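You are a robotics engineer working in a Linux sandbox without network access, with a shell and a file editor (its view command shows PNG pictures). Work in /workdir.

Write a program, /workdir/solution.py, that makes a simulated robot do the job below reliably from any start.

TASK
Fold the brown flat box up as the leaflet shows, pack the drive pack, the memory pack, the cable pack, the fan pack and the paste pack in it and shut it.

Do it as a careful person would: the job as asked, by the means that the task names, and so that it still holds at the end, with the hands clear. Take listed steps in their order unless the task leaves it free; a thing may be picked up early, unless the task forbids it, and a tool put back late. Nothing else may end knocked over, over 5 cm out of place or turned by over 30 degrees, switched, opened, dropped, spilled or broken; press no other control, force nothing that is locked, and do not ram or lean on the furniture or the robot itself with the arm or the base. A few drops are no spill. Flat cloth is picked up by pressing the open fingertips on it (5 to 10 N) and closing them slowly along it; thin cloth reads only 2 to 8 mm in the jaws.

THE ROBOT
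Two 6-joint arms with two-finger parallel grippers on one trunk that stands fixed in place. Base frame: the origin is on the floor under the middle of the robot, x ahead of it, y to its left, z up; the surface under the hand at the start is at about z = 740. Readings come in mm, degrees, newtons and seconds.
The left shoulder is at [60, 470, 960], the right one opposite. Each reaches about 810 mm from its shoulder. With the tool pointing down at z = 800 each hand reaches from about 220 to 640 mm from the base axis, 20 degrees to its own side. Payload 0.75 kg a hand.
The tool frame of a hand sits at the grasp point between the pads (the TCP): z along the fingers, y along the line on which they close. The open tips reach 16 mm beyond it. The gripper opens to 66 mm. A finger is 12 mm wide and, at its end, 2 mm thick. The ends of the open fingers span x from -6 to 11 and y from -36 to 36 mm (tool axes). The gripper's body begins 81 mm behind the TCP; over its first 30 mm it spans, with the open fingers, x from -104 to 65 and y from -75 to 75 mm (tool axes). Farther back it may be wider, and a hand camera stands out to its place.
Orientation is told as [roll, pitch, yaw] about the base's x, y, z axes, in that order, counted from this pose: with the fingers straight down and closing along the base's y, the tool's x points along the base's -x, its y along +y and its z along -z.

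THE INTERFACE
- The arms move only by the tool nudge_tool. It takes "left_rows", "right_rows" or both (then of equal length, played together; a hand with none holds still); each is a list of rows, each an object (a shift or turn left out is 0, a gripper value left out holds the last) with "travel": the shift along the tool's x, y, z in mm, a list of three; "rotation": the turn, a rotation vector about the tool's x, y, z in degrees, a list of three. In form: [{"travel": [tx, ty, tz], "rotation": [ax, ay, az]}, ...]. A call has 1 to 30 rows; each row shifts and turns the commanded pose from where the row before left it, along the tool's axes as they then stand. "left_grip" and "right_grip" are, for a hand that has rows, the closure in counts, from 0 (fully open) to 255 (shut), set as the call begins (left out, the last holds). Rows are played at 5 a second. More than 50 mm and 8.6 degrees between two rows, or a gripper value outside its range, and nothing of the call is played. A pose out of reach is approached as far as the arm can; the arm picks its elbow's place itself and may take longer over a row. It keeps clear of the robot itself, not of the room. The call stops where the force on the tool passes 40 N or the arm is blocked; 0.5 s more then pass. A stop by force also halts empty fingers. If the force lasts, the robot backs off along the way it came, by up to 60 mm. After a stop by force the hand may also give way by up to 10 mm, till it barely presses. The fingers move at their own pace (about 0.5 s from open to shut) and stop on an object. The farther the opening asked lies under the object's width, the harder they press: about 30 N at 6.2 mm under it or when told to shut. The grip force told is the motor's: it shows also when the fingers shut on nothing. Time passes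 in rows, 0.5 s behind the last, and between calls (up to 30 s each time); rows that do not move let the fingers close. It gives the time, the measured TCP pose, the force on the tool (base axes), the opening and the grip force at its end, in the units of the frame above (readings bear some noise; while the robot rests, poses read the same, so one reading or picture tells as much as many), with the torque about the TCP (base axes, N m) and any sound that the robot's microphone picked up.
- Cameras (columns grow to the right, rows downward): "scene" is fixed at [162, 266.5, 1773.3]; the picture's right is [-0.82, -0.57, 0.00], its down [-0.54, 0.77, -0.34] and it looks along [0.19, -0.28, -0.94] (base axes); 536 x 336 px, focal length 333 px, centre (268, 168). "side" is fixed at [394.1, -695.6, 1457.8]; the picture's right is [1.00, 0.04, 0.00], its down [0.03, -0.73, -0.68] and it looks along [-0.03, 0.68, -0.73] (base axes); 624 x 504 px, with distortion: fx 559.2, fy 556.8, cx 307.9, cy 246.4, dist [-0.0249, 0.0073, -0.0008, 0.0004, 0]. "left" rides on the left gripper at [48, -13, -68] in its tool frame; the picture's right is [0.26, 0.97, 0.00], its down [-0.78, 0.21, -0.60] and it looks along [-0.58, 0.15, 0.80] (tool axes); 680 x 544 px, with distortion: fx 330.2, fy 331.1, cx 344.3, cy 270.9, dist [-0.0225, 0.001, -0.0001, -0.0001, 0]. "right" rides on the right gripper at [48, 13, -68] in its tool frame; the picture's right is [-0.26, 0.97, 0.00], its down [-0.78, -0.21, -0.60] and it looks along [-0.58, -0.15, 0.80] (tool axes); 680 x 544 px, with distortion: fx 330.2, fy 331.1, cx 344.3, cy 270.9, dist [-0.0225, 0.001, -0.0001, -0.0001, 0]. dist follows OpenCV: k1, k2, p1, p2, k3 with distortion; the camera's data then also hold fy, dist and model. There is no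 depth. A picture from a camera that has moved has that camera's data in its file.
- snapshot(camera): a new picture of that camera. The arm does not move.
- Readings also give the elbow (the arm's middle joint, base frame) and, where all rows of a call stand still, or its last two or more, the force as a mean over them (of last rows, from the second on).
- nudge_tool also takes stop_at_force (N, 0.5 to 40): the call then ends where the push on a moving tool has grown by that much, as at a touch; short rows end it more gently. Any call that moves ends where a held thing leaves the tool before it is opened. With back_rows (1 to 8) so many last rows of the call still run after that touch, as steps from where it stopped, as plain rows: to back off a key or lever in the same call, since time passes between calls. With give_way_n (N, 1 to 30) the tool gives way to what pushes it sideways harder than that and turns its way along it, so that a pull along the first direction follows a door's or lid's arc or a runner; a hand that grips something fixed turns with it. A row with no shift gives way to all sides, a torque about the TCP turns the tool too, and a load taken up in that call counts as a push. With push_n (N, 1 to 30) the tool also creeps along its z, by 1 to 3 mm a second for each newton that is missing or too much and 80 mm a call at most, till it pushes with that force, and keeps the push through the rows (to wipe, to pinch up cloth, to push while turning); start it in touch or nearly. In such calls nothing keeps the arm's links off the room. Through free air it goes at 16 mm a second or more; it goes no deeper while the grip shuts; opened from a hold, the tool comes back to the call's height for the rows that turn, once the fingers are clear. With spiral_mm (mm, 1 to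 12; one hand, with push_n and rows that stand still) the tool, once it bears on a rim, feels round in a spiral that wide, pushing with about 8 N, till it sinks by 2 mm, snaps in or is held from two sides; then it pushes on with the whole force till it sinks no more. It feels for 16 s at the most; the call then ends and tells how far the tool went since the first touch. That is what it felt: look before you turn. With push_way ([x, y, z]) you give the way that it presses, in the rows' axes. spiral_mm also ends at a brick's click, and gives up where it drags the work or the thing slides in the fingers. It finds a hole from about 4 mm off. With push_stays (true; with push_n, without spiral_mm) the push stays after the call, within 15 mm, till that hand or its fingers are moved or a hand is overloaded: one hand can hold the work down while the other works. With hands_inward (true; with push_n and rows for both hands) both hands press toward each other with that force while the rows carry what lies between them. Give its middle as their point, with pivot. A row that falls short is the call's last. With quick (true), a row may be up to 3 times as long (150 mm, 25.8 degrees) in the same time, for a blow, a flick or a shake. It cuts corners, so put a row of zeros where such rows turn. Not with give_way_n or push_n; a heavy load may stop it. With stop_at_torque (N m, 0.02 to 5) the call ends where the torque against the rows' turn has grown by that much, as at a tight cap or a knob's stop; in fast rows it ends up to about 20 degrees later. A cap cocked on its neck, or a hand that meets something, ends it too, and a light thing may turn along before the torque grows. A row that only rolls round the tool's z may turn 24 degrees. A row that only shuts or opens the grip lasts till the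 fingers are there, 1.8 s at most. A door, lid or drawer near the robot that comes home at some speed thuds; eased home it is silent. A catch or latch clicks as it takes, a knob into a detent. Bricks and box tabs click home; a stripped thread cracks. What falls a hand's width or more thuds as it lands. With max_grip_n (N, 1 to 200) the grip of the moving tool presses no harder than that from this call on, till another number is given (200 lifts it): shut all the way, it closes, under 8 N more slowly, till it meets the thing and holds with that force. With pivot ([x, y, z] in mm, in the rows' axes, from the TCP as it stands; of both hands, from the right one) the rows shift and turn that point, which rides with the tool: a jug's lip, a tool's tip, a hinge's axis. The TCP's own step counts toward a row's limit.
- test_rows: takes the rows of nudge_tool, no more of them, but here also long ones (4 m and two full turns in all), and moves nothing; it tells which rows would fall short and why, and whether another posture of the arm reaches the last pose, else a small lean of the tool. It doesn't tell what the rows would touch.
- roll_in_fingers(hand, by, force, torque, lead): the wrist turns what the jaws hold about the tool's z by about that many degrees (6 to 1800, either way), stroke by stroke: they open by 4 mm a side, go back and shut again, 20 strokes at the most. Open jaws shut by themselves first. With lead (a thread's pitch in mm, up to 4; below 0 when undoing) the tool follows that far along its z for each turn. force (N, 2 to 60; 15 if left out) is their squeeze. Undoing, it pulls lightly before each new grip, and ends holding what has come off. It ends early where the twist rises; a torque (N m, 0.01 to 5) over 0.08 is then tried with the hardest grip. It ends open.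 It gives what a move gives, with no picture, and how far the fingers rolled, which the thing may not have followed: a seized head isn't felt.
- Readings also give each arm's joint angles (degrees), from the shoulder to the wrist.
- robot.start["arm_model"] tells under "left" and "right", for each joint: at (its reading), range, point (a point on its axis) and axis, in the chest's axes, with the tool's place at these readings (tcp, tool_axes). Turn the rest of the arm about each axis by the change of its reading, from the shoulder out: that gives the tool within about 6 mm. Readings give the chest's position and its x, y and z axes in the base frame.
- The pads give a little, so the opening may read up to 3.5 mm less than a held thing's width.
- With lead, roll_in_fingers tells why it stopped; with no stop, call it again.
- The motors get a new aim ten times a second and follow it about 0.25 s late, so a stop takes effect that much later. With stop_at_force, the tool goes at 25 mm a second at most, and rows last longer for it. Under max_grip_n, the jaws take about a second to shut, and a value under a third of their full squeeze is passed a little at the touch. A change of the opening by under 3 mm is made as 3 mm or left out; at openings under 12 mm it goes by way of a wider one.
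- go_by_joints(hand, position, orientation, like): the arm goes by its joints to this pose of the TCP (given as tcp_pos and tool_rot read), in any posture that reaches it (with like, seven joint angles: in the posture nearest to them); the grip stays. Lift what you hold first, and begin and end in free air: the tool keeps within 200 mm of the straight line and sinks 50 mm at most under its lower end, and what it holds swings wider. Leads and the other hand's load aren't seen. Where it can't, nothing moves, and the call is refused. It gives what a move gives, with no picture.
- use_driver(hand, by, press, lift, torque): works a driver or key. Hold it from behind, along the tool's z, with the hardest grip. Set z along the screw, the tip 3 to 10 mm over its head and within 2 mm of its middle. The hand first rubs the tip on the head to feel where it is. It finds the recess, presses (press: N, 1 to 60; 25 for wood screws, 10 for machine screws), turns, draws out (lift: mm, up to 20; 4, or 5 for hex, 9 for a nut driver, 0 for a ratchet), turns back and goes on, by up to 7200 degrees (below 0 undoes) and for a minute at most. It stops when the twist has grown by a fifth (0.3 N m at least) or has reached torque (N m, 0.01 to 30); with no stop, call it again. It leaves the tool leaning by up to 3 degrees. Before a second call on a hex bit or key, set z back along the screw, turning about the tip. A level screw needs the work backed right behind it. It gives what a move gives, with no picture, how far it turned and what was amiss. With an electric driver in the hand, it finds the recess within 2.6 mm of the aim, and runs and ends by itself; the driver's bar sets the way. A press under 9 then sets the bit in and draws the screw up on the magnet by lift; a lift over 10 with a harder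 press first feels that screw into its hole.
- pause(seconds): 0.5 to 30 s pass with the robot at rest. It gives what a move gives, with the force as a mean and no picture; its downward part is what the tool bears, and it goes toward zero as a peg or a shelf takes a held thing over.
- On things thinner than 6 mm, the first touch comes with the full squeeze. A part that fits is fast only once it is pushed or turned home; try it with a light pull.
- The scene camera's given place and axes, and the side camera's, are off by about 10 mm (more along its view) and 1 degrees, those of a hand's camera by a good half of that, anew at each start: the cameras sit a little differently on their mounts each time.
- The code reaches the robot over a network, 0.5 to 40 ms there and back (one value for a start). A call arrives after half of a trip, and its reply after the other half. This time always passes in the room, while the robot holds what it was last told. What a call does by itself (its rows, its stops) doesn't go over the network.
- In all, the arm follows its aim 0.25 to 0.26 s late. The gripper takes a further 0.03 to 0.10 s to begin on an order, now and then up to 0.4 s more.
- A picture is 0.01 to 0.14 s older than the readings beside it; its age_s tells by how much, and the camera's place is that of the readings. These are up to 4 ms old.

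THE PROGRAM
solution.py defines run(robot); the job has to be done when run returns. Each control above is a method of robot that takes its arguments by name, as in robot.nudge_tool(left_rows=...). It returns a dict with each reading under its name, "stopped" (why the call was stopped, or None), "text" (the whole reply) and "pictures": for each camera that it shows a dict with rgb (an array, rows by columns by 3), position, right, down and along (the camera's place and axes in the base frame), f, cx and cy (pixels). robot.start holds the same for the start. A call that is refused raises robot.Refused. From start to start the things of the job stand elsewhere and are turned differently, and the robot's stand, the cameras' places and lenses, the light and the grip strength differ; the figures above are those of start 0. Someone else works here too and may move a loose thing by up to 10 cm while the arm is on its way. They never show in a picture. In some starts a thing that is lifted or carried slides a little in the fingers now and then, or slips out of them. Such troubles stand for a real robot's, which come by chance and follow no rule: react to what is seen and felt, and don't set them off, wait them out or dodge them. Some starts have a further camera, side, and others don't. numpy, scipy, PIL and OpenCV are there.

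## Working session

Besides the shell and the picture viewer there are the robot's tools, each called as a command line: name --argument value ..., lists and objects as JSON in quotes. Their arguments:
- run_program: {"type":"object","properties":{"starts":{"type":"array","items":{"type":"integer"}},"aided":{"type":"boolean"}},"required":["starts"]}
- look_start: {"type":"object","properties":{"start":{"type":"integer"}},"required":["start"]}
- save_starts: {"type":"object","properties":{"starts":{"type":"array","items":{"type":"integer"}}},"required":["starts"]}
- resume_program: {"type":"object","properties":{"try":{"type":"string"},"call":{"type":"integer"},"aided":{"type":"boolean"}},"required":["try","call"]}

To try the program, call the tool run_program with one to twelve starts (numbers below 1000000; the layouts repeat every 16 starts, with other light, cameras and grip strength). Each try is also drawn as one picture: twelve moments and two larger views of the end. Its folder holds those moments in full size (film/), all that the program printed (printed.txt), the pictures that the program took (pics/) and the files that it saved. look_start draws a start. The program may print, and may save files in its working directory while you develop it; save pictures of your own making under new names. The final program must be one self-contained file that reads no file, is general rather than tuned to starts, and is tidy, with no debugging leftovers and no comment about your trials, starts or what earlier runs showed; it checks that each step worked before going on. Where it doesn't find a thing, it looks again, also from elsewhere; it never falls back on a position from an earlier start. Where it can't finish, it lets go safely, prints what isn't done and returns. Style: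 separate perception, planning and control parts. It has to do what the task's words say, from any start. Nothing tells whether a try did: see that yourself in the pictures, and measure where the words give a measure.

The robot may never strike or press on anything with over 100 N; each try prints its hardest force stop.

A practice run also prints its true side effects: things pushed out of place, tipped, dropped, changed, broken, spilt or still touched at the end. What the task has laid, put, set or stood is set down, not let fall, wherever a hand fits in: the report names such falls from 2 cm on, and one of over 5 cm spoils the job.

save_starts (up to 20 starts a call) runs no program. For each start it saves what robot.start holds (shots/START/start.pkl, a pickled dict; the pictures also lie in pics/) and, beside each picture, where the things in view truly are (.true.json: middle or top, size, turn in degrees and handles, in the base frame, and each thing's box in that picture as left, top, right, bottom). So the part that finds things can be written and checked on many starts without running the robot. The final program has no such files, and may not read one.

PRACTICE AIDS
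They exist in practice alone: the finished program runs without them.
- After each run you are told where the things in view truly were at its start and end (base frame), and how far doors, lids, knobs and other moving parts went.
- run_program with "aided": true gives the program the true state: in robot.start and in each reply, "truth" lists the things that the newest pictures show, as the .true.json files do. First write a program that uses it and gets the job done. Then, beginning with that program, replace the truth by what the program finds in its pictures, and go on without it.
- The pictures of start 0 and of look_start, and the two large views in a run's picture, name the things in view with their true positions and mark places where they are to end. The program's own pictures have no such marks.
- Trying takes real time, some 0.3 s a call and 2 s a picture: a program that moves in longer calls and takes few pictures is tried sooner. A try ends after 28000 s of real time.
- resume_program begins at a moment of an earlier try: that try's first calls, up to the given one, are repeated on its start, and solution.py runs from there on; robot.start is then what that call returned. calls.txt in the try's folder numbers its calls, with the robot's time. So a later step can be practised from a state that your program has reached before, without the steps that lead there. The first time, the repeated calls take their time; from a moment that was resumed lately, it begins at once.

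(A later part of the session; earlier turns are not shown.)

```bash
cd /workdir && cat src/e_job.py src/f_fold.py
```

```text
# ============================================================ the job

HOLDING = 21.0                    # N with which one hand holds the box down
DRAWING = 9.0                     # N with which it presses to draw the box along
PINNING = 18.0                    # N with which it pins a flat panel
EDGE_PUSH = 7.0                   # N on the edge of a flat panel, so that the fingertip takes it along
PACK_GRIP = 15.0                  # N with which a pack is held
SETTING = 5.0                     # s for which a crease is held over, to take its set


class Job:
    def __init__(self, robot):
        self.scene = Scene(robot.start)
        self.arms = Arms(robot, self.scene)
        self.first_picture = Picture("scene", robot.start["pictures"]["scene"])
        self.locked = False                           # whether the front wall's tabs are home
        self.tries = collections.Counter()
        self.doubtful = None                          # the creases worked on since the box was last looked over

    # ---- looking

    def calibrate(self):
        """Find the blank, and learn the arms' and cameras' errors by looking at it from several poses."""
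        scene, arms = self.scene, self.arms
        for hand in HANDS:
            arms.swing(hand, parked(hand))
        overview = arms.picture("scene")
        scene.expect_place(HOME)
        score, place = search_box(scene, overview, range(0, 360, 3))
        if score < 0.35:
            raise Failed("the flat box was not found")
        scene.expect_place(place, 25.0, 4.0)
        scene.learn_tones([overview])
        scene.fit(overview)
        scene.leaflet = max((search_leaflet(scene, picture) for picture in (overview, self.first_picture)), key=by_score)[1]
        middle = apply(scene.frame, (0, 70, 0)) * [0.5, 0.5, 1] + [205, 0, 0]
        views = [((-70, -210, 190), (0.15, 0.2), 50), ((-50, -130, 120), (0.1, 0.6), -10),
                 ((40, -150, 110), (0.5, 0.5), -70), ((60, -220, 160), (0.0, 0.1), 120),
                 ((20, -140, 130), (0.3, 0.35), 175), ((0, -200, 170), (0.45, 0.1), 85)]
        pictures = {hand: [] for hand in HANDS}
        for offset, lean, heading in views:
            poses = {hand: facing(middle + np.multiply(offset, [1, sign, 1]), (lean[0], lean[1] * sign, -1), heading * sign)
                     for hand, sign in MIRROR.items()}
            poses = {hand: pose for hand, pose in poses.items() if Space(scene).room(hand, pose) > 0}
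            if poses:
                arms.travel(poses)
            for hand in poses:
                pictures[hand].append(arms.picture(hand))
        for hand in HANDS:
            scene.assume(scene.CAMERA[hand], *measure_mount(hand, pictures[hand], scene.mount[hand]))
            scene.learn_tones(pictures[hand])
        for pair in itertools.zip_longest(*pictures.values()):
            for picture in filter(None, pair):
                scene.fit(picture)
        scene.fit(overview)
        scene.leaflet = max((search_leaflet(scene, picture) for picture in (overview, self.first_picture)), key=by_score)[1]
        for hand in HANDS:
            arms[hand].rest_here()
        pictures = [self.first_picture, overview, *self.look_around(0)]
        scene.bare = bare_table(scene, pictures)
        self.find_packs(PACKS, pictures)

    def look_around(self, turn_number):
        """Pictures of the table on both sides of the box, from one of several places."""
        x, y, heading = ((265, 400, 0), (300, 300, 35), (330, 480, -45), (430, 330, -150))[turn_number % 4]
        self.arms.travel({hand: facing((x, -sign * y, TABLE + 250), -Z, -sign * heading) for hand, sign in MIRROR.items()},
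                         openings=dict.fromkeys(HANDS, WIDEST))
        return [self.arms.picture(camera) for camera in (*HANDS, "scene")]

    def find_packs(self, names, pictures):
        """Note where these packs lie, as far as the pictures show them."""
        for name in names:
            score, frame = max((search_pack(self.scene, picture, name) for picture in pictures), key=by_score)
            log('find', name, round(score, 2), place_of(frame))  # DEV
            if score > 0.42:
                self.scene.loose[name] = frame

    def look_at_box(self, *cameras):
        """Refresh the box's place from these cameras."""
        self.scene.expect_place()
        pictures = [self.arms.picture(camera) for camera in cameras]
        for picture in pictures:
            self.scene.fit(picture)
        return pictures

    def survey(self, doubtful=()):
        """Look the box over with all cameras; the creases named may stand at any angle."""
        scene, arms = self.scene, self.arms
        on_lid = any(name in family("back") for name in doubtful)
        target = apply(scene.frame, (0, 150 if on_lid else 0, 0))
        arms.travel({hand: viewing_pose(Space(scene), hand, target) for hand in HANDS}, openings=dict.fromkeys(HANDS, WIDEST))
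        pictures = [arms.picture(camera) for camera in (*HANDS, "scene")]
        SURVEY(self, pictures, doubtful)  # DEV
        return pictures

    # ---- working with one hand while the other holds the box down

    def pinch(self, hand, thick=False):
        """Shut the fingers, and make sure that they have card between them."""
        width = self.arms.grip(hand, 0, rows=2)
        if not (5.5 < width < 11.5 if thick else 0.8 < width < 5.0):
            raise Failed(f"the {hand} hand's fingers closed to {width} mm")

    def take_hold(self, hold, press=HOLDING):
        """From above its place, press a hand on the box, or take a wall between its fingers and press that down."""
        arms, hand = self.arms, hold.hand
        spot = self.scene.frame @ inverse(hold.frame) @ hold.poses[0]
        arms[hand].contact = TIP
        if hold.wall is None:
            arms.move({hand: moved(spot, Z * 6)}, free=True)
            arms.settle(hand, within=2.0)
            arms.press(hand, spot, press)
        else:
            arms.move({hand: [moved(spot, Z * 50), spot]}, 15.0, free=True)
            arms.settle(hand, within=2.0)
            self.pinch(hand, hold.wall == "front")
            if press:
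                arms.move({hand: spot}, 4.0, {hand: -Z * press})

    def take_up(self, plan, press=HOLDING):
        """Bring both hands over their places, look, and take hold of the box."""
        scene, hold = self.scene, plan.hold
        log(plan.hand, 'room', plan.room, 'pen', plan.penalty, 'hold', hold.wall, hold.room, hold.penalty)  # DEV
        hold.frame = scene.frame
        self.arms.travel({plan.hand: plan.poses[0], hold.hand: hold.poses[1]},
                         openings={plan.hand: getattr(plan, "start_opening", plan.opening), hold.hand: hold.opening})
        pictures = self.look_at_box(*HANDS)
        NOTE(self, 'above', pictures)  # DEV
        self.take_hold(hold, press)
        pictures = self.look_at_box(plan.hand)
        NOTE(self, 'held', pictures)  # DEV

    def work(self, plan, steps, step=6.0, **options):
        """Lead the working hand through these (pose, force)."""
        poses, forces = zip(*steps)
        self.arms.move({plan.hand: list(poses)}, step, {plan.hand: forces}, **options)

    def lift_off(self, hand, opening=None):
        self.arms.move({hand: moved(self.arms[hand].goal, Z * 1)}, forces={hand: NO_FORCE})
        if opening is not None:
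            self.arms.grip(hand, opening)
        self.arms.move({hand: moved(self.arms[hand].goal, Z * 72)})

    def let_go(self, plan, last):
        """Lift the working hand to this pose, and the holding hand off the box."""
        self.work(plan, [(last, NO_FORCE)], 20.0)
        self.lift_off(plan.hold.hand, plan.hold.wall and PINCH)

    def carry_box(self, place):
        """Draw the box over the table to this place, by a standing wall."""
        scene, arms = self.scene, self.arms
        plan = required(plan_carry(scene, place))
        hand, plan.hold.frame = plan.hand, scene.frame
        log('carry', hand, plan.hold.wall, scene.place, '->', np.array(place), plan.room, plan.penalty)  # DEV
        arms.travel({hand: plan.hold.poses[1], other_hand(hand): parked(other_hand(hand))}, openings={hand: PINCH})
        self.look_at_box(hand)
        self.take_hold(plan.hold, 0)
        start = arms[hand].goal
        way = [move @ start for move in box_way(scene.place, place)]
        arms.move({hand: [moved(pose, Z * 4) for pose in way] + way[-1:]}, 12.0, free=True)
        arms.settle(hand, within=3.0)
        frame = arms[hand].pose @ inverse(start) @ scene.frame
        self.lift_off(hand, PINCH)
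        scene.expect_place(place_of(frame))

    def slide_box(self, place):
        """Draw the box over the table toward this place, with the fingertips pressed on its floor."""
        scene, arms = self.scene, self.arms
        plan = required(plan_slide(scene, place))
        hand = plan.hand
        log('slide', hand, scene.place, '->', np.array(place), plan.room)  # DEV
        arms.travel({hand: plan.poses[0], other_hand(hand): parked(other_hand(hand))}, openings={hand: WIDEST})
        arms[hand].contact = TIP
        arms.move({hand: moved(plan.poses[1], Z * 6)}, free=True)
        arms.press(hand, plan.poses[1], DRAWING)
        start = arms[hand].pose
        way = plan.poses[-2][:3, 3] - plan.poses[1][:3, 3]
        drag = 0.6 * DRAWING * way / max(np.linalg.norm(way), 25.0) - Z * DRAWING
        arms.move({hand: plan.poses[2:-1]}, 8.0, {hand: drag})
        end = arms[hand].pose
        arms[hand].goal = moved(arms[hand].goal, (end - arms[hand].goal)[:3, 3] * [1, 1, 0])
        self.lift_off(hand)
        frame = end @ inverse(start) @ scene.frame
        scene.expect_place(place_of(frame))

    # ---- folding

    def tip(self, plan, name):
        """Give the two flat sides their first bend."""
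        scene, arms = self.scene, self.arms
        self.take_up(plan, PINNING)
        hand, scoop, length = plan.hand, plan.scoop, LENGTH[kind(name)]
        pivot, reach = Space(scene).hinge(name) @ turn(Z, 180), plan.span + length
        arms[hand].contact = scoop.contact()
        arms.move({hand: scoop.at(pivot, reach + 8, 0, 8)}, free=True)
        arms.settle(hand, within=1.5)
        self.work(plan, [(scoop.at(pivot, reach + 7, 0), -Z * 4)], 4.0)
        self.work(plan, [(scoop.at(pivot, reach - 1, 0), hinge_force(pivot, 0, push) - Z * 4) for push in (2, EDGE_PUSH)], 2.0)
        N('pushed', plan, pivot)  # DEV
        for angles in ((8, 16, 24, 32, 39, 46), (39, 32, 24, 16)):
            self.work(plan, [(scoop.at(pivot, reach - 1, angle), hinge_force(pivot, angle, EDGE_PUSH, 1.5))
                             for angle in angles], 12.0)
            N('tipped', plan, pivot)  # DEV
        self.work(plan, [(scoop.at(pivot, reach + beyond, angle, above, 9), NO_FORCE)
                         for beyond, angle, above in ((-1, 15, 0), (14, 12, 0), (12, 0, 2))], 12.0)
        N('out', plan, pivot)  # DEV
        self.work(plan, [(scoop.at(pivot, reach, angle, 0, tilt) @ rigid(Z * depth), hinge_force(pivot, -tilt, push))
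                         for angle, tilt, depth, push in REGRIP], 10.0)
        arms.wait(2.0)
        N('again', plan, pivot)  # DEV
        self.pinch_fold(plan, scoop.at(pivot, reach - 25, TIPPED - 4, 0, 30, 0), pivot @ rigid(X * plan.span), length)
        scene.expect_angle(name, 23, 8)
        scene.expect_angle(twin(name), 48, 8)

    def pinch_fold(self, plan, pinch, hinge, length):
        """Shut the fingers on a raised panel, take the other hand away, and stand the panel upright on its crease."""
        arms, hand = self.arms, plan.hand
        arms[hand].contact = TIP
        self.work(plan, [(pinch, NO_FORCE)], 9.0, openings={hand: 0})
        N('pinched', plan, hinge)  # DEV
        self.pinch(hand)
        self.lift_off(plan.hold.hand, plan.hold.wall and PINCH)
        self.work(plan, [(plan.scoop.at(hinge, length - 25, 90, above, tilt, 0), -Z * press)
                         for above, tilt, press in ((14, 12, 0), (0, 0, 5))], 10.0)
        arms.wait(1.5)
        N('down', plan, hinge)  # DEV
        self.work(plan, [(plan.scoop.at(hinge, length - 22, 72, 0, 12, 0), NO_FORCE)], 8.0)
        arms.grip(hand, PINCH)
        arms.move({hand: moved(backed(arms[hand].goal, 35), Z * 40)})

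    def fold_lid_panel(self, plan, name):
        """Tip the tray by its front wall, pinch a wing or the flap in the air, set it down and fold it over."""
        scene, arms = self.scene, self.arms
        self.take_up(plan, 0)
        hand, holder, first = plan.hand, plan.hold.hand, TIPPING[kind(name)][1]
        space = Space(scene, angles={"back": 0, "lid": 0})
        grasp = inverse(space.frame) @ arms[holder].goal
        arms[hand].contact = TIP
        arms.move({holder: [tipped(space, name, share) @ grasp for share in (0.25, 0.5, 0.75, 1.0)]}, 15.0, free=True)
        pinch = pinching_panel(space, name, plan.scoop, first, 1.0)
        N('tipped', plan, space.hinge(name))  # DEV
        arms.move({hand: pinch}, 15.0, free=True)
        N('round', plan, space.hinge(name))  # DEV
        self.pinch(hand)
        shares = (0.75, 0.5, 0.25, 0.0)
        arms.move({holder: [tipped(space, name, share) @ grasp for share in shares],
                   hand: [pinching_panel(space, name, plan.scoop, 90 + share * (first - 90), share) for share in shares]}, 15.0)
        N('down', plan, space.hinge(name))  # DEV
        self.work(plan, [(pinching_panel(space, name, plan.scoop, PINCH_FOLD), -Z * 4)], 8.0)
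        arms.wait(SETTING / 2)
        N('over', plan, space.hinge(name))  # DEV
        self.work(plan, [(pinching_panel(space, name, plan.scoop, 88), NO_FORCE)], 10.0)
        arms.grip(hand, 34)
        self.let_go(plan, backed(arms[hand].goal, 60))
        scene.expect_angle(name, 58, 8)

    def sweep(self, plan, name):
        """Fold a panel over whose edge is off the table."""
        scene, arms = self.scene, self.arms
        self.take_up(plan)
        hinge, length = Space(scene).hinge(name), LENGTH[kind(name)]
        scoop, end = plan.scoop, OVERFOLD[kind(name)]
        arms[plan.hand].contact = scoop.contact()
        start = max(scene.angles[name] - 25, 0)
        arms.move({plan.hand: [scoop.at(hinge, length + 10, start, 40), scoop.at(hinge, length + 10, start, 4)]}, free=True)
        self.work(plan, [(scoop.at(hinge, length + 2, start), -Z * 2)]
                  + [(scoop.at(hinge, length - inset, angle), hinge_force(hinge, angle, push, 2 + angle / 32))
                     for inset, angle, push in ((6, 25, 3), (12, 55, 0), (12, 85, 0), (12, 112, 0), (12, 132, 0))
                     if angle > start])
        for newtons in (8, 13, 18, 23):
            self.work(plan, [(scoop.at(hinge, length - 12, end), hinge_force(hinge, end + 10, 0, newtons))] * 2)
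            N('over %d' % newtons, plan, hinge)  # DEV
            x, _, z = apply(inverse(hinge) @ arms[plan.hand].pose, scoop.contact())
            if math.degrees(math.atan2(z - 4.5 * abs(sin(scoop.lean)), x)) > end - 4:
                break
        arms.wait(SETTING)
        self.work(plan, [(scoop.at(hinge, length + beyond, angle), NO_FORCE)
                         for beyond, angle in ((-12, 132), (-12, 100), (-4, 50))], 10.0)
        self.let_go(plan, scoop.at(hinge, length - 4, 50, 50))
        scene.expect_angle(name, 0.65 * (end - 16), 6)
        for ear in family(name)[1:]:
            scene.expect_angle(ear, -18, 12)

    def fold_ear(self, plan, name):
        scene = self.scene
        self.take_up(plan, 8.0)
        space = Space(scene, angles={PANELS[name][0]: 88})
        hinge = hinge_frame(space.panels[PANELS[name][0]], name)
        self.arms[plan.hand].contact = TIP
        start = against_ear(space, name, plan.first, plan.axes, 8)
        self.arms.move({plan.hand: [moved(start, Z * 65), start]}, free=True)
        self.work(plan, [(against_ear(space, name, angle, plan.axes), hinge_force(hinge, angle, 0, angle / 90))
                         for angle in np.linspace(plan.first, OVERFOLD[kind(name)], 8)], 8.0)
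        self.arms.wait(SETTING)
        N('ear', plan, hinge)  # DEV
        self.work(plan, [(against_ear(space, name, angle, plan.axes), NO_FORCE) for angle in (125, 100, 76)], 12.0)
        self.let_go(plan, moved(against_ear(space, name, 76, plan.axes), Z * 65))
        scene.expect_angle(name, 90, 6)

    def fold_front(self, plan):
        """Raise the front panels, roll them over the ears and lock them."""
        scene, arms = self.scene, self.arms
        self.take_up(plan, 0)
        hand, holder, scoop = plan.hand, plan.hold.hand, plan.scoop
        held = arms[holder].pose
        if scene.angles["ridge"] + scene.angles["inner"] > 50:
            self.raise_curled_front(plan)
            roll = ROLL[2:]
        else:
            self.raise_flat_front(plan)
            roll = ROLL
        for radius, angle, tilt, opening, push in roll:
            arms[hand].contact = scoop.contact(opening)
            hinge = moved(hinge_frame(scene.frame, "front"), (arms[holder].pose - held)[:3, 3] * [1, 1, 0])
            self.work(plan, [(scoop.at(hinge @ RIDGE, radius, angle, 0, tilt, opening),
                              hinge_force(hinge, min(angle + 10, 180), 0, push))], 5.0, openings={hand: opening})
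            N('roll', plan, hinge_frame(scene.frame, "front") @ RIDGE)  # DEV
        arms[hand].contact = TIP
        self.lock_front(plan, hinge)

    def raise_flat_front(self, plan):
        """Lift the box, get the shut fingers under the front panels, and stand them up."""
        arms, hand, holder, scoop = self.arms, plan.hand, plan.hold.hand, plan.scoop
        hinge, down = hinge_frame(self.scene.frame, "front"), arms[holder].goal
        arms[hand].contact = scoop.contact(0)
        arms.move({holder: moved(down, Z * LIFT), hand: scoop.at(hinge, 135, 0, 8, 40, 0)}, 15.0, openings={hand: 0})
        N('lifted', plan, hinge)  # DEV
        arms.move({hand: scoop.at(hinge, 94, 0, 8, 40, 0)}, 10.0)
        N('under', plan, hinge)  # DEV
        arms.move({holder: down, hand: scoop.at(hinge, *FRONT_SWEEP[0], 0, 40, 0)}, 5.0,
                  {hand: hinge_force(hinge, 60, 0, 3)})
        arms.move({holder: down}, forces={holder: -Z * 15})
        N('down', plan, hinge)  # DEV
        self.work(plan, [(scoop.at(hinge, radius, angle, 0, 40, 0), hinge_force(hinge, angle, 0, 3))
                         for radius, angle in FRONT_SWEEP[1:]], 8.0)
        N('up', plan, hinge)  # DEV

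    def raise_curled_front(self, plan):
        """Stand up a wall that was rolled before with the outer finger, while the inner one passes over it."""
        arms, hinge = self.arms, hinge_frame(self.scene.frame, "front")
        arms.move({plan.hold.hand: arms[plan.hold.hand].goal}, forces={plan.hold.hand: -Z * 15})
        arms[plan.hand].contact = TIP
        self.work(plan, [(plan.scoop.at(hinge @ rigid(X * outward), 74, 90, 0, 40, WIDEST), hinge_force(hinge, 90, 0, push))
                         for outward, push in ((35, 0), (-10, 2), (-44, 6))], 10.0, openings={plan.hand: WIDEST})
        N('curled up', plan, hinge)  # DEV

    def lock_front(self, plan, hinge):
        """Squeeze the rolled wall together, rocking the hand to lift the tabs over the floor, and push them home."""
        scene, arms, hand = self.scene, self.arms, plan.hand

        def astride(inward, height, tilt=0.0):
            return plan.scoop.at(hinge @ rigid(X * -inward), height, 90, 0, tilt, 0)

        arms.heard = ""
        self.work(plan, [(astride(9, 10, -5), -Z * 6)], 4.0, openings={hand: 30})
        N('low', plan, hinge)  # DEV
        for tilt in [-10] + [-7] * 6:
            self.work(plan, [(astride(6, 14, tilt), NO_FORCE)], 4.0, openings={hand: min(arms.opening(hand) + 7, 30)})
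            self.work(plan, [(astride(5, 14, tilt), NO_FORCE)] * 3, openings={hand: 0})
            N('shut', plan, hinge)  # DEV
            self.work(plan, [(astride(4, 14, 5), NO_FORCE)] * 3, 5.0)
            N('rocked', plan, hinge)  # DEV
            if arms.opening(hand) < 10.2:
                break
        self.work(plan, [(astride(4, 14), -Z * 5)], max_grip_n=16)
        for newtons in (18, 26):
            arms.bear_down(hand, newtons)
            N('dragged', plan, hinge)  # DEV
        top = moved(arms[hand].pose, Z * (TABLE + 55 - apply(arms[hand].pose, TIP)[2]))
        self.work(plan, [(arms[hand].pose, NO_FORCE)], openings={hand: min(arms.opening(hand) + 22, WIDEST)})
        self.work(plan, [(moved(top, Z * 14), NO_FORCE)], 20.0, max_grip_n=200)
        N('over', plan, hinge)  # DEV
        arms.grip(hand, 0)
        self.work(plan, [(top, -Z * 12)] + [(top, -Z * 24)] * 4, 8.0)
        N('pressed', plan, hinge)  # DEV
        self.let_go(plan, moved(top, Z * 30))
        self.locked = arms.heard.count("click") >= 2
        for name, angle in LOCKED.items():
            scene.expect_angle(name, angle, 1.5)

    # ---- the lid

    def push_lid(self, plan, frame, way, newtons, step):
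        poses = [on_lid(frame, plan.axes, *station) for station in way]
        self.work(plan, [(pose, newtons * inward) for pose, inward in poses], step)

    def raise_lid(self, plan):
        """Tip the tray, get under the lid's end, and fold the back wall up with it."""
        scene, arms = self.scene, self.arms
        self.take_up(plan, 0)
        hand, holder = plan.hand, plan.hold.hand
        frame, down = scene.frame, arms[holder].goal
        arms[hand].contact = TIP
        arms.move({holder: tipped(Space(scene), "flap") @ inverse(frame) @ down, hand: under_lid(frame, plan.axes, 50)}, 12.0)
        T('tipped')  # DEV
        arms.move({hand: under_lid(frame, plan.axes, -24)}, 12.0)
        T('under')  # DEV
        arms.move({holder: down, hand: on_lid(frame, plan.axes, *RAISING[0])[0]}, 8.0)
        arms.move({holder: down}, forces={holder: -Z * 12})
        self.push_lid(plan, frame, RAISING[1:], 3, 15.0)
        arms.wait(SETTING / 2)
        T('raised')  # DEV
        self.push_lid(plan, frame, RAISING[-2:0:-1], 0, 15.0)
        self.let_go(plan, behind_lid(frame, plan.axes))
        scene.expect_angle("back", 42, 8)
        scene.expect_angle("lid", 4, 6)

    def shut_lid(self, plan):
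        """Push the lid over till it stands ajar, the other hand holding the front wall as long as it can; then tuck."""
        scene, arms = self.scene, self.arms
        self.take_up(plan, 12)
        hand, holder, frame = plan.hand, plan.hold.hand, scene.frame
        arms[hand].contact = TIP
        self.push_lid(plan, frame, CLOSING[:1], 0, 15.0)
        self.push_lid(plan, frame, CLOSING[1:], 3, 10.0)
        T('close'); S(hand); S(holder)  # DEV
        shift = apply(arms[holder].pose, TIP) - apply(arms[holder].goal, TIP)
        frame = moved(frame, frame[:3, 1] * np.dot(shift, frame[:3, 1]))
        pinch = moved(arms[holder].goal, shift)
        arms.move({holder: pinch}, forces={holder: NO_FORCE})
        arms.move({holder: from_under_lid(frame, pinch)}, 15.0, openings={holder: 20})
        T('left')  # DEV
        self.push_lid(plan, frame, [AJAR], 4, 8.0)
        T('ajar'); S(hand)  # DEV
        self.tuck_flap(plan, frame)
        for name, angle in SHUT.items():
            scene.expect_angle(name, angle, 3)

    def tuck_flap(self, plan, frame):
        """One hand straddles the lid's front corner and bends the flap in, while the other backs the box."""
        arms, hand, tuck = self.arms, plan.hand, plan.tuck
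        tucker, stop = arms[tuck.hand], tuck.stop.poses[-1]
        backward = frame[:3, 1]

        def astride(lid, point, back=0.0, down=0.0):
            return astride_lid(frame, tuck.scoop, lid, np.asarray(point, float)), backward * back - Z * down

        first = astride(66, on_flap(66, 45))[0]
        tucker.contact = tuck.scoop.contact(STRADDLE)
        arms.move({tuck.hand: [*joint_path(tuck.hand, tucker.goal, moved(first, Z * 45), 4), moved(first, Z * 8)]},
                  free=True, openings={tuck.hand: STRADDLE})
        arms.settle(tuck.hand, within=1.5)
        self.work(tuck, [astride(66, on_flap(66, 45), 0, 1)], 4.0)
        T('astride'); S(tuck.hand, tucker.contact)  # DEV
        behind = moved(stop, backward * 12)
        arms.move({hand: [backed(arms[hand].goal, 30), moved(behind, Z * 70), moved(behind, Z * 7)]},
                  forces={hand: NO_FORCE}, free=True)
        arms.move({hand: moved(stop, Z * 7)}, 6.0, free=True)
        arms.settle(hand, within=1.5)
        arms.press(hand, stop, 14)
        T('stop'); S(hand)  # DEV
        frame = moved(frame, backward * (np.dot(apply(arms[hand].pose, TIP) - apply(stop, TIP), backward) - 4))
        self.work(tuck, [astride(66, on_flap(66, flap), back, 2) for flap, back in ((70, 0), (85, 1.5))], 4.0)
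        extra = 0.0
        for lid, flap in TUCKING:
            pose, force = astride(lid, on_flap(lid, flap), 1.5, 3)
            self.work(tuck, [(moved(pose, backward * extra), force)], 4.0)
            short = np.dot(apply(pose, tucker.contact) - apply(tucker.pose, tucker.contact), backward)
            extra = np.clip(extra + 0.7 * short, -4, 14)
            T('tuck %.0f' % extra)  # DEV
        self.work(tuck, [astride(lid, (0, -WALL_V, 65), 0, down) for lid, down in ((83, 3), (91, 6), (91, 15), (91, 15))], 4.0)
        T('tucked')  # DEV
        self.lift_off(tuck.hand)
        arms.move({hand: moved(stop, Z * 1)}, forces={hand: NO_FORCE})
        arms.move({hand: [moved(behind, Z * 8), moved(behind, Z * 90)]})
```

```bash
cd /workdir && cat src/g_pack.py src/d_move.py
```

```text
    # ---- the packs

    def see_pack(self, hand, name, near, reach=45.0):
        """Where a hand's camera sees a pack that should lie about here, or None."""
        score, frame = locate_pack(self.scene, self.arms.picture(hand), name, near, reach)
        log('see', name, round(score, 2), place_of(frame), PT(name))  # DEV
        return frame if score > 0.45 else None

    def pick_up(self, name, targets):
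        """Go over a pack, look at it, and take it so that it can be set down in one of these frames."""
        scene, arms = self.scene, self.arms
        plan = required(plan_picking(scene, name, targets))
        hand = plan.hand
        for _ in range(3):
            arms.travel({hand: plan.poses[0], other_hand(hand): parked(other_hand(hand))}, openings={hand: WIDEST})
            believed = scene.loose.pop(name)
            found = self.see_pack(hand, name, believed)
            if found is None:
                raise Failed(f"the {name} pack isn't where it was")
            scene.loose[name] = found
            plan = required(plan_picking(scene, name, targets, [hand]))
            distance, angle = apart(plan.poses[0], arms[hand].goal)
            if distance < 30 and angle < 25:
                break
        log('pick', name, hand, 'lean', plan.lean, plan.worth)  # DEV
        arms[hand].contact = TIP
        arms.move({hand: [plan.poses[1], moved(plan.poses[2], Z * 18)]}, free=True, openings={hand: plan.opening})
        arms.settle(hand, within=1.5)
        arms.move({hand: plan.poses[2]}, 9.0, free=True)
        del scene.loose[name]
        width = arms.grip(hand, 0, PACK_GRIP, rows=6)
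        log('   gripped', width, arms.reply[hand + '_gripper_force'], PT(name, hand))  # DEV
        if abs(width - PACKS[name][0] + 1.5) > 4.5:
            raise Failed(f"the fingers closed to {width} mm at the {name} pack")
        scene.carried[hand] = name
        arms.move({hand: moved(plan.poses[2], Z * 75)}, 20.0, free=True)
        return plan

    def still_holding(self, hand):
        name = self.scene.carried[hand]
        log('   holding', self.arms.opening(hand), PT(name, hand))  # DEV
        if self.arms.opening(hand) < PACKS[name][0] - 8:
            del self.scene.carried[hand]
            raise Failed(f"the {name} pack slipped out of the fingers")

    def set_down(self, plan, name, targets, in_box=False):
        """Carry the held pack to one of these frames and let go of it there; tells the frame in which it then lies."""
        scene, arms, hand = self.scene, self.arms, plan.hand

        def setting(frames):
            self.still_holding(hand)
            bare = scene.supposing()
            bare.carried = {}
            return required(plan_setting(Space(bare), name, hand, plan.held, frames))

        final, believed = setting(targets), scene.frame
        arms.travel({hand: final.poses[0]})
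        self.still_holding(hand)
        if in_box:
            pictures = self.look_at_box(hand)
            NOTE(self, 'over slot', pictures)  # DEV
            final = setting([scene.frame @ inverse(believed) @ final.frame])
        arms.move({hand: moved(final.poses[1], Z * 26)}, 20.0, free=True)
        arms.settle(hand, within=1.2)
        arms.move({hand: final.poses[1]}, 7.0, free=True)
        self.still_holding(hand)
        del scene.carried[hand]
        arms.grip(hand, PACKS[name][0] + 6, rows=2)
        arms.move({hand: [moved(final.poses[1], Z * 30), final.poses[0] @ rigid(X * 15)]}, 15.0, free=True)
        arms.grip(hand, WIDEST)
        found = self.see_pack(hand, name, final.frame, 25.0)
        return final.frame if found is None else found

    def move_aside(self, name, places):
        """Put a pack on a bare spot, out of the way of the box at these places."""
        for spot in free_spots(self.scene, name, places)[:12]:
            plan = plan_picking(self.scene, name, [spot])
            if plan is not None and plan.worth > 10:
                self.scene.loose[name] = self.set_down(self.pick_up(name, [spot]), name, [spot])
                return
        raise Failed(f"there is no spot to put the {name} pack")

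    def pack(self, names):
        """Find the first of these packs and lay it in its slot; or move the box or the pack so that a hand can."""
        scene, name = self.scene, names[0]
        while name not in scene.loose:
            self.attempt(f"finding the {name} pack", 6)
            self.find_packs([name], self.look_around(self.tries[f"finding the {name} pack"]))
        plan, moves = plan_packing(scene, name, scene.loose[name]), self.tries["moving for " + name]
        if plan is None or plan.worth < 14 - 6 * moves:
            self.attempt("moving for " + name, 5)
            place = packing_place(scene, names) if moves % 2 == 0 else None
            log('>> move for', name, place, plan and plan.worth)  # DEV
            if place is None:
                self.move_aside(name, [scene.place])
            else:
                self.move_box(place)
            return
        self.attempt(f"packing the {name} pack", 6)
        frame = self.set_down(self.pick_up(name, slots(scene)), name, slots(scene), in_box=True)
        scene.packed[name] = inverse(scene.frame) @ frame
        log('packed', name, place_of(scene.packed[name]), PT(name))  # DEV
        self.doubtful = None if names[1:] else ()

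    # ---- the course of the job

    def attempt(self, title, most):
        self.tries[title] += 1
        if self.tries[title] > most:
            raise GivenUp(title)

    def withdraw(self):
        """Let go of whatever the hands hold, wherever they were stopped, and get them up into free air."""
        scene, arms = self.scene, self.arms
        for hand in HANDS:
            arms[hand].rest_here()
        for hand in list(scene.carried):
            self.put_back(hand)
        for _ in range(3):
            try:
                arms.move({hand: arms[hand].pose for hand in HANDS}, free=True, max_grip_n=200,
                          openings={hand: min(max(arms.opening(hand) + 8, 26), WIDEST) for hand in HANDS})
                for hand in HANDS:
                    arms[hand].rest_here()
                    arms.move({hand: way_out(hand, arms[hand].pose)}, 15.0, free=True)
                for hand in HANDS:
                    arms.swing(hand, arms[hand].goal)
                return
            except (Failed, arms.robot.Refused) as trouble:
                log('withdraw:', trouble)  # DEV
                for hand in HANDS:
                    arms[hand].rest_here()

    def put_back(self, hand):
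        """Lower a held pack straight down till it rests on something."""
        arms = self.arms
        pose = arms[hand].pose
        drop = apply(pose, TIP)[2] - TABLE - 5
        del self.scene.carried[hand]
        with contextlib.suppress(Failed):
            arms.move({hand: moved(pose, Z * -drop)}, 8.0, stop_at_force=12)

    def move_box(self, place):
        """Clear the way, and draw the box to this place."""
        scene = self.scene
        places = [place, mirrored(scene, HOME)]
        for name in list(scene.loose):
            if clearance(footprints(scene, places), name, scene.loose[name]) < 30:
                self.move_aside(name, places)
        if distance_between(place, scene.place) > 12:
            if max(scene.angles[name] for name in SIDES) > 64:
                self.carry_box(place)
            else:
                self.slide_box(place)

    def take_step(self, step):
        """Do a step where the box lies, or first move the box to where the hands have room for it."""
        scene, tries = self.scene, self.tries
        place = scene.place
        shunned = [place] if tries[step.title] == 2 and not tries["moving for " + step.title] else []
        supposed = scene.supposing()
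        supposed.loose = {}
        plan = step.planner(supposed)
        patience = tries["moving for " + step.title]
        if plan is None or plan.worth < step.enough - 5 * patience or shunned:
            self.attempt("moving for " + step.title, 6)
            place = required(choose_place(scene, *step.wishes, shunned))
            log('>> move for', step.title, scene.place, '->', place, plan and plan.worth)  # DEV
            self.move_box(place)
            return
        if any(clearance(footprints(scene, []), name, frame) < 22 for name, frame in scene.loose.items()):
            self.attempt("clearing for " + step.title, 4)
            self.move_box(place)
            return
        self.attempt(step.title, 5)
        log('>>', step.title, 'worth', plan.worth)  # DEV
        self.doubtful = step.doubtful
        getattr(self, step.action)(step.planner(scene) or plan, *step.arguments)

    def go_on(self):
        """Do the next thing that the job needs; False when there is none."""
        scene = self.scene
        if self.doubtful is not None:
            self.survey(self.doubtful)
            self.doubtful = None
        CK('%02d' % sum(self.tries.values()))  # DEV
        step = next_fold(scene, self.locked)
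        waiting = [name for name in PACKS if name not in scene.packed]
        if step is None and not waiting and is_shut(scene):
            return False
        self.doubtful = ()
        if step is None and waiting:
            self.pack(waiting)
        else:
            self.take_step(step or shutting_step(scene))
        return True

    def work_through(self):
        while True:
            try:
                if not self.go_on():
                    return
            except (Failed, self.arms.robot.Refused) as trouble:
                log('FAILED:', trouble); T('failed')  # DEV
                self.attempt("getting over mishaps", 25)
                self.withdraw()


# ============================================================ control

SAG = np.array([0.0, 0.95, 0.45, 0.0, 0.0, 0.0])
STICTION = np.array([0.12, 0.68, 0.38, 0.15, 0.2, 0.2])
NO_FORCE = np.zeros(3)


def divided(start, stations):
    """These stations {hand: pose}, with more between those that are too far apart for one row."""
    result = []
    for end in stations:
        gaps = [apart(start[hand], end[hand]) for hand in end]
        parts = max(1, *(math.ceil(max(distance / 49, angle / 8.5)) for distance, angle in gaps))
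        result += [{hand: between(start[hand], end[hand], (i + 1) / parts) for hand in end} for i in range(parts)]
        start = end
    return result


def steps(poses):
    """The rows that lead from the first of these poses through the others."""
    changes = [inverse(before) @ after for before, after in zip(poses, poses[1:])]
    return [{"travel": change[:3, 3].tolist(), "rotation": rotation_vector(change[:3, :3]).tolist()} for change in changes]


class Arm:
    """One arm's command: where it should truly be, and what it is told so as to get there."""

    def __init__(self, hand, scene):
        self.hand, self.scene = hand, scene
        self.aim = None                   # the pose that the robot was last told
        self.goal = None                  # where the tool is meant to be
        self.force = NO_FORCE             # what it is meant to exert there
        self.contact = TIP
        self.way = np.zeros(6)            # which way each joint last turned, -1 to 1
        self.lag = np.array([SAG + STICTION, SAG - STICTION])
        self.reading = self.joints = None

    def read(self, reply):
        self.reading = read_pose(reply, self.hand)
        joints = solve(self.hand, self.reading)
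        self.joints = np.delete(np.array(reply[self.hand + "_joint angles"], float), 2)
        if joints is not None and np.abs(joints - self.joints).max() < 1:
            self.joints = joints

    @property
    def true_joints(self):
        return self.joints + self.scene.joint_errors(self.hand)

    @property
    def pose(self):
        return forward(self.hand, self.true_joints)[0]

    @property
    def balls(self):
        return balls(self.hand, self.pose, self.true_joints)

    def rest_here(self):
        self.goal, self.force = self.pose, NO_FORCE

    def joints_for(self, pose):
        joints = solve(self.hand, pose)
        if joints is None:
            raise Failed(f"the {self.hand} hand can't reach far enough")
        return joints

    def aim_for(self, joints, change, force):
        """The pose to command so that the joints, turning by `change`, get here and exert this force."""
        self.way = np.clip(self.way + change / 0.12, -1, 1)
        lag = self.lag[0] + (self.lag[1] - self.lag[0]) * (self.way + 1) / 2
        give = joint_load(self.hand, joints, force, self.contact) / JOINT_STIFFNESS
        told = joints - self.scene.joint_errors(self.hand) - lag + give
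        return forward(self.hand, np.clip(told, JOINT_RANGE[0] - 2, JOINT_RANGE[1] + 2))[0]

    def learn_lag(self):
        """After a move through free air, note how far each joint stayed behind its command."""
        told = solve(self.hand, self.aim)
        for side, chosen in enumerate((self.way < -0.99, self.way > 0.99)):
            if told is not None:
                usual = SAG + (1 - 2 * side) * STICTION
                learnt = np.clip(self.lag[side] + 0.7 * (self.joints - told - self.lag[side]), usual - 0.7, usual + 0.7)
                self.lag[side, chosen] = learnt[chosen]


class Arms:
    """Moves the two arms in true coordinates, and takes pictures."""

    def __init__(self, robot, scene):
        self.robot, self.scene = robot, scene
        self.arm = {hand: Arm(hand, scene) for hand in HANDS}
        self.reply = None
        self.heard = ""
        self.take(robot.start)

    def __getitem__(self, hand):
        return self.arm[hand]

    def take(self, reply):
        self.reply = {key: value for key, value in reply.items() if key != "pictures"}
        self.heard += " ".join(line for line in reply.get("text", "").split("\n") if "sound" in line or "hear" in line)
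        for arm in self.arm.values():
            arm.read(reply)

    def wait(self, seconds):
        self.take(self.robot.pause(seconds=seconds))

    def opening(self, hand):
        return self.reply[hand + "_grip_width"]

    def picture(self, camera):
        in_hand = hand_solids(self.opening(camera), self.scene.carried.get(camera)) if camera in HANDS else ()
        return Picture(camera, self.robot.snapshot(camera=camera)["pictures"][camera], in_hand)

    def swing(self, hand, pose):
        """Go there by the joints; this also makes the robot's command known exactly."""
        arm = self[hand]
        joints = arm.joints_for(pose)
        aim = arm.aim_for(joints, joints - arm.true_joints, NO_FORCE)
        angles = Rotation.from_matrix(aim[:3, :3] @ TOOL_AT_ZERO).as_euler("xyz", degrees=True)
        self.take(self.robot.go_by_joints(hand=hand, position=aim[:3, 3].tolist(), orientation=angles.tolist(),
                                          like=np.insert(joints, 2, 0.0).tolist()))
        arm.aim, arm.goal, arm.force = aim, pose, NO_FORCE

    def play(self, aims, openings=None, **options):
        """Command these poses, one a row. A stop ends the step, unless it was only for something leaving the fingers."""
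        aims = {**{hand: [self[hand].aim] for hand in openings or ()}, **aims}
        grips = {hand + "_grip": round(255 * (1 - width / WIDEST)) for hand, width in (openings or {}).items()}
        stations = [{hand: poses[min(i, len(poses) - 1)] for hand, poses in aims.items()}
                    for i in range(max(len(poses) for poses in aims.values()))]
        while stations:
            stations = divided({hand: self[hand].aim for hand in stations[0]}, stations)
            batch, before = stations[:30], {hand: self[hand].aim for hand in HANDS}
            rows = {hand + "_rows": steps([before[hand]] + [station[hand] for station in batch]) for hand in batch[0]}
            self.take(self.robot.nudge_tool(**rows, **grips, **options))
            stopped = self.reply["stopped"]
            for hand in HANDS:
                self[hand].aim = self[hand].reading if stopped else batch[-1].get(hand, before[hand])
            if stopped and "left the tool" in self.reply["text"]:
                row = re.search(r"in row (\d+)", self.reply["text"])
                stations = [{**before, **station} for station in stations[min(int(row[1]) if row else 30, len(batch)) - 1:]]
            elif stopped or "as far as the arm can" in self.reply["text"]:
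                raise Failed(f"the arms were stopped ({stopped or 'out of reach'})")
            else:
                stations = stations[30:]

    def move(self, paths, step=25.0, forces=None, free=False, **options):
        """Lead the tools along straight lines through these poses, while their forces go over to `forces`."""
        paths = {hand: [self[hand].goal, *(path if isinstance(path, list) else [path])] for hand, path in paths.items()}
        legs = max(len(path) for path in paths.values()) - 1
        paths = {hand: path + path[-1:] * (legs + 1 - len(path)) for hand, path in paths.items()}
        counts = [max(1, *(math.ceil(max(distance / step, angle / min(7.5, 0.6 * step)))
                           for distance, angle in (apart(*path[leg:leg + 2]) for path in paths.values())))
                  for leg in range(legs)]
        aims = {}
        for hand, path in paths.items():
            arm = self[hand]
            poses = [between(*path[leg:leg + 2], (i + 1) / count) for leg, count in enumerate(counts) for i in range(count)]
            wanted = np.asarray((forces or {}).get(hand, arm.force), float)
            if wanted.ndim == 1:
                poses += poses[-1:] * (len(poses) == 1 and not np.array_equal(wanted, arm.force))
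                pushes = [(arm.force + wanted) / 2] + [wanted] * (len(poses) - 1)
            else:
                wanted = np.vstack([arm.force, wanted])
                pushes = [wanted[leg] + (wanted[leg + 1] - wanted[leg]) * (i + 1) / count
                          for leg, count in enumerate(counts) for i in range(count)]
            joints = [arm.true_joints if free else arm.joints_for(arm.goal)] + [arm.joints_for(pose) for pose in poses]
            aims[hand] = [arm.aim_for(after, after - before, push) for before, after, push in zip(joints, joints[1:], pushes)]
            arm.goal, arm.force = path[-1], pushes[-1]
        self.play(aims, **options)
        for hand in paths if free else ():
            self[hand].learn_lag()

    def press(self, hand, pose, newtons):
        """Set the tool down on something at about this pose, and lean on it from the height at which it comes to rest."""
        arm = self[hand]
        self.move({hand: pose}, 3.0, {hand: -Z * 6})
        arm.goal = moved(pose, Z * np.clip(apply(arm.pose, TIP)[2] - apply(pose, TIP)[2], -4, 8))
        self.move({hand: arm.goal}, forces={hand: -Z * newtons})

    def bear_down(self, hand, newtons):
        """Lean on what the tool holds or meets, and follow it down until it gives way no more."""
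        arm = self[hand]
        for _ in range(4):
            height = arm.pose[2, 3]
            arm.goal = moved(arm.goal, Z * (height + 2.5 - arm.goal[2, 3]))
            self.move({hand: [moved(arm.goal, Z * -2.5)] * 3}, forces={hand: -Z * newtons})
            if height - arm.pose[2, 3] < 2:
                return

    def settle(self, *hands, within=0.8):
        """Trim the commands until these free hands stand at their goals."""
        for _ in range(3):
            misses = {hand: apart(self[hand].pose @ rigid(TIP), self[hand].goal @ rigid(TIP)) for hand in hands}
            off = [hand for hand, (distance, angle) in misses.items() if distance > within or angle > 0.6 * within]
            if not off:
                return
            self.move({hand: self[hand].goal for hand in off}, free=True)

    def travel(self, targets, **options):
        """Go through free air to these poses, by a way that is clear."""
        starts = {hand: self[hand].goal for hand in HANDS}
        for stage in Space(self.scene).route(starts, targets, {hand: self.opening(hand) for hand in HANDS}):
            paths = {hand: joint_path(hand, self[hand].goal, pose, 4) for hand, pose in stage.items()
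                     if max(apart(self[hand].goal, pose)) > 1}
            if paths:
                self.move(paths, 42.0, {hand: NO_FORCE for hand in paths}, free=True, **options)

    def grip(self, hand, opening, squeeze=200, rows=1):
        """Open or shut one hand where it stands."""
        self.play({hand: [self[hand].aim] * rows}, {hand: opening}, max_grip_n=squeeze)
        return self.opening(hand)
```

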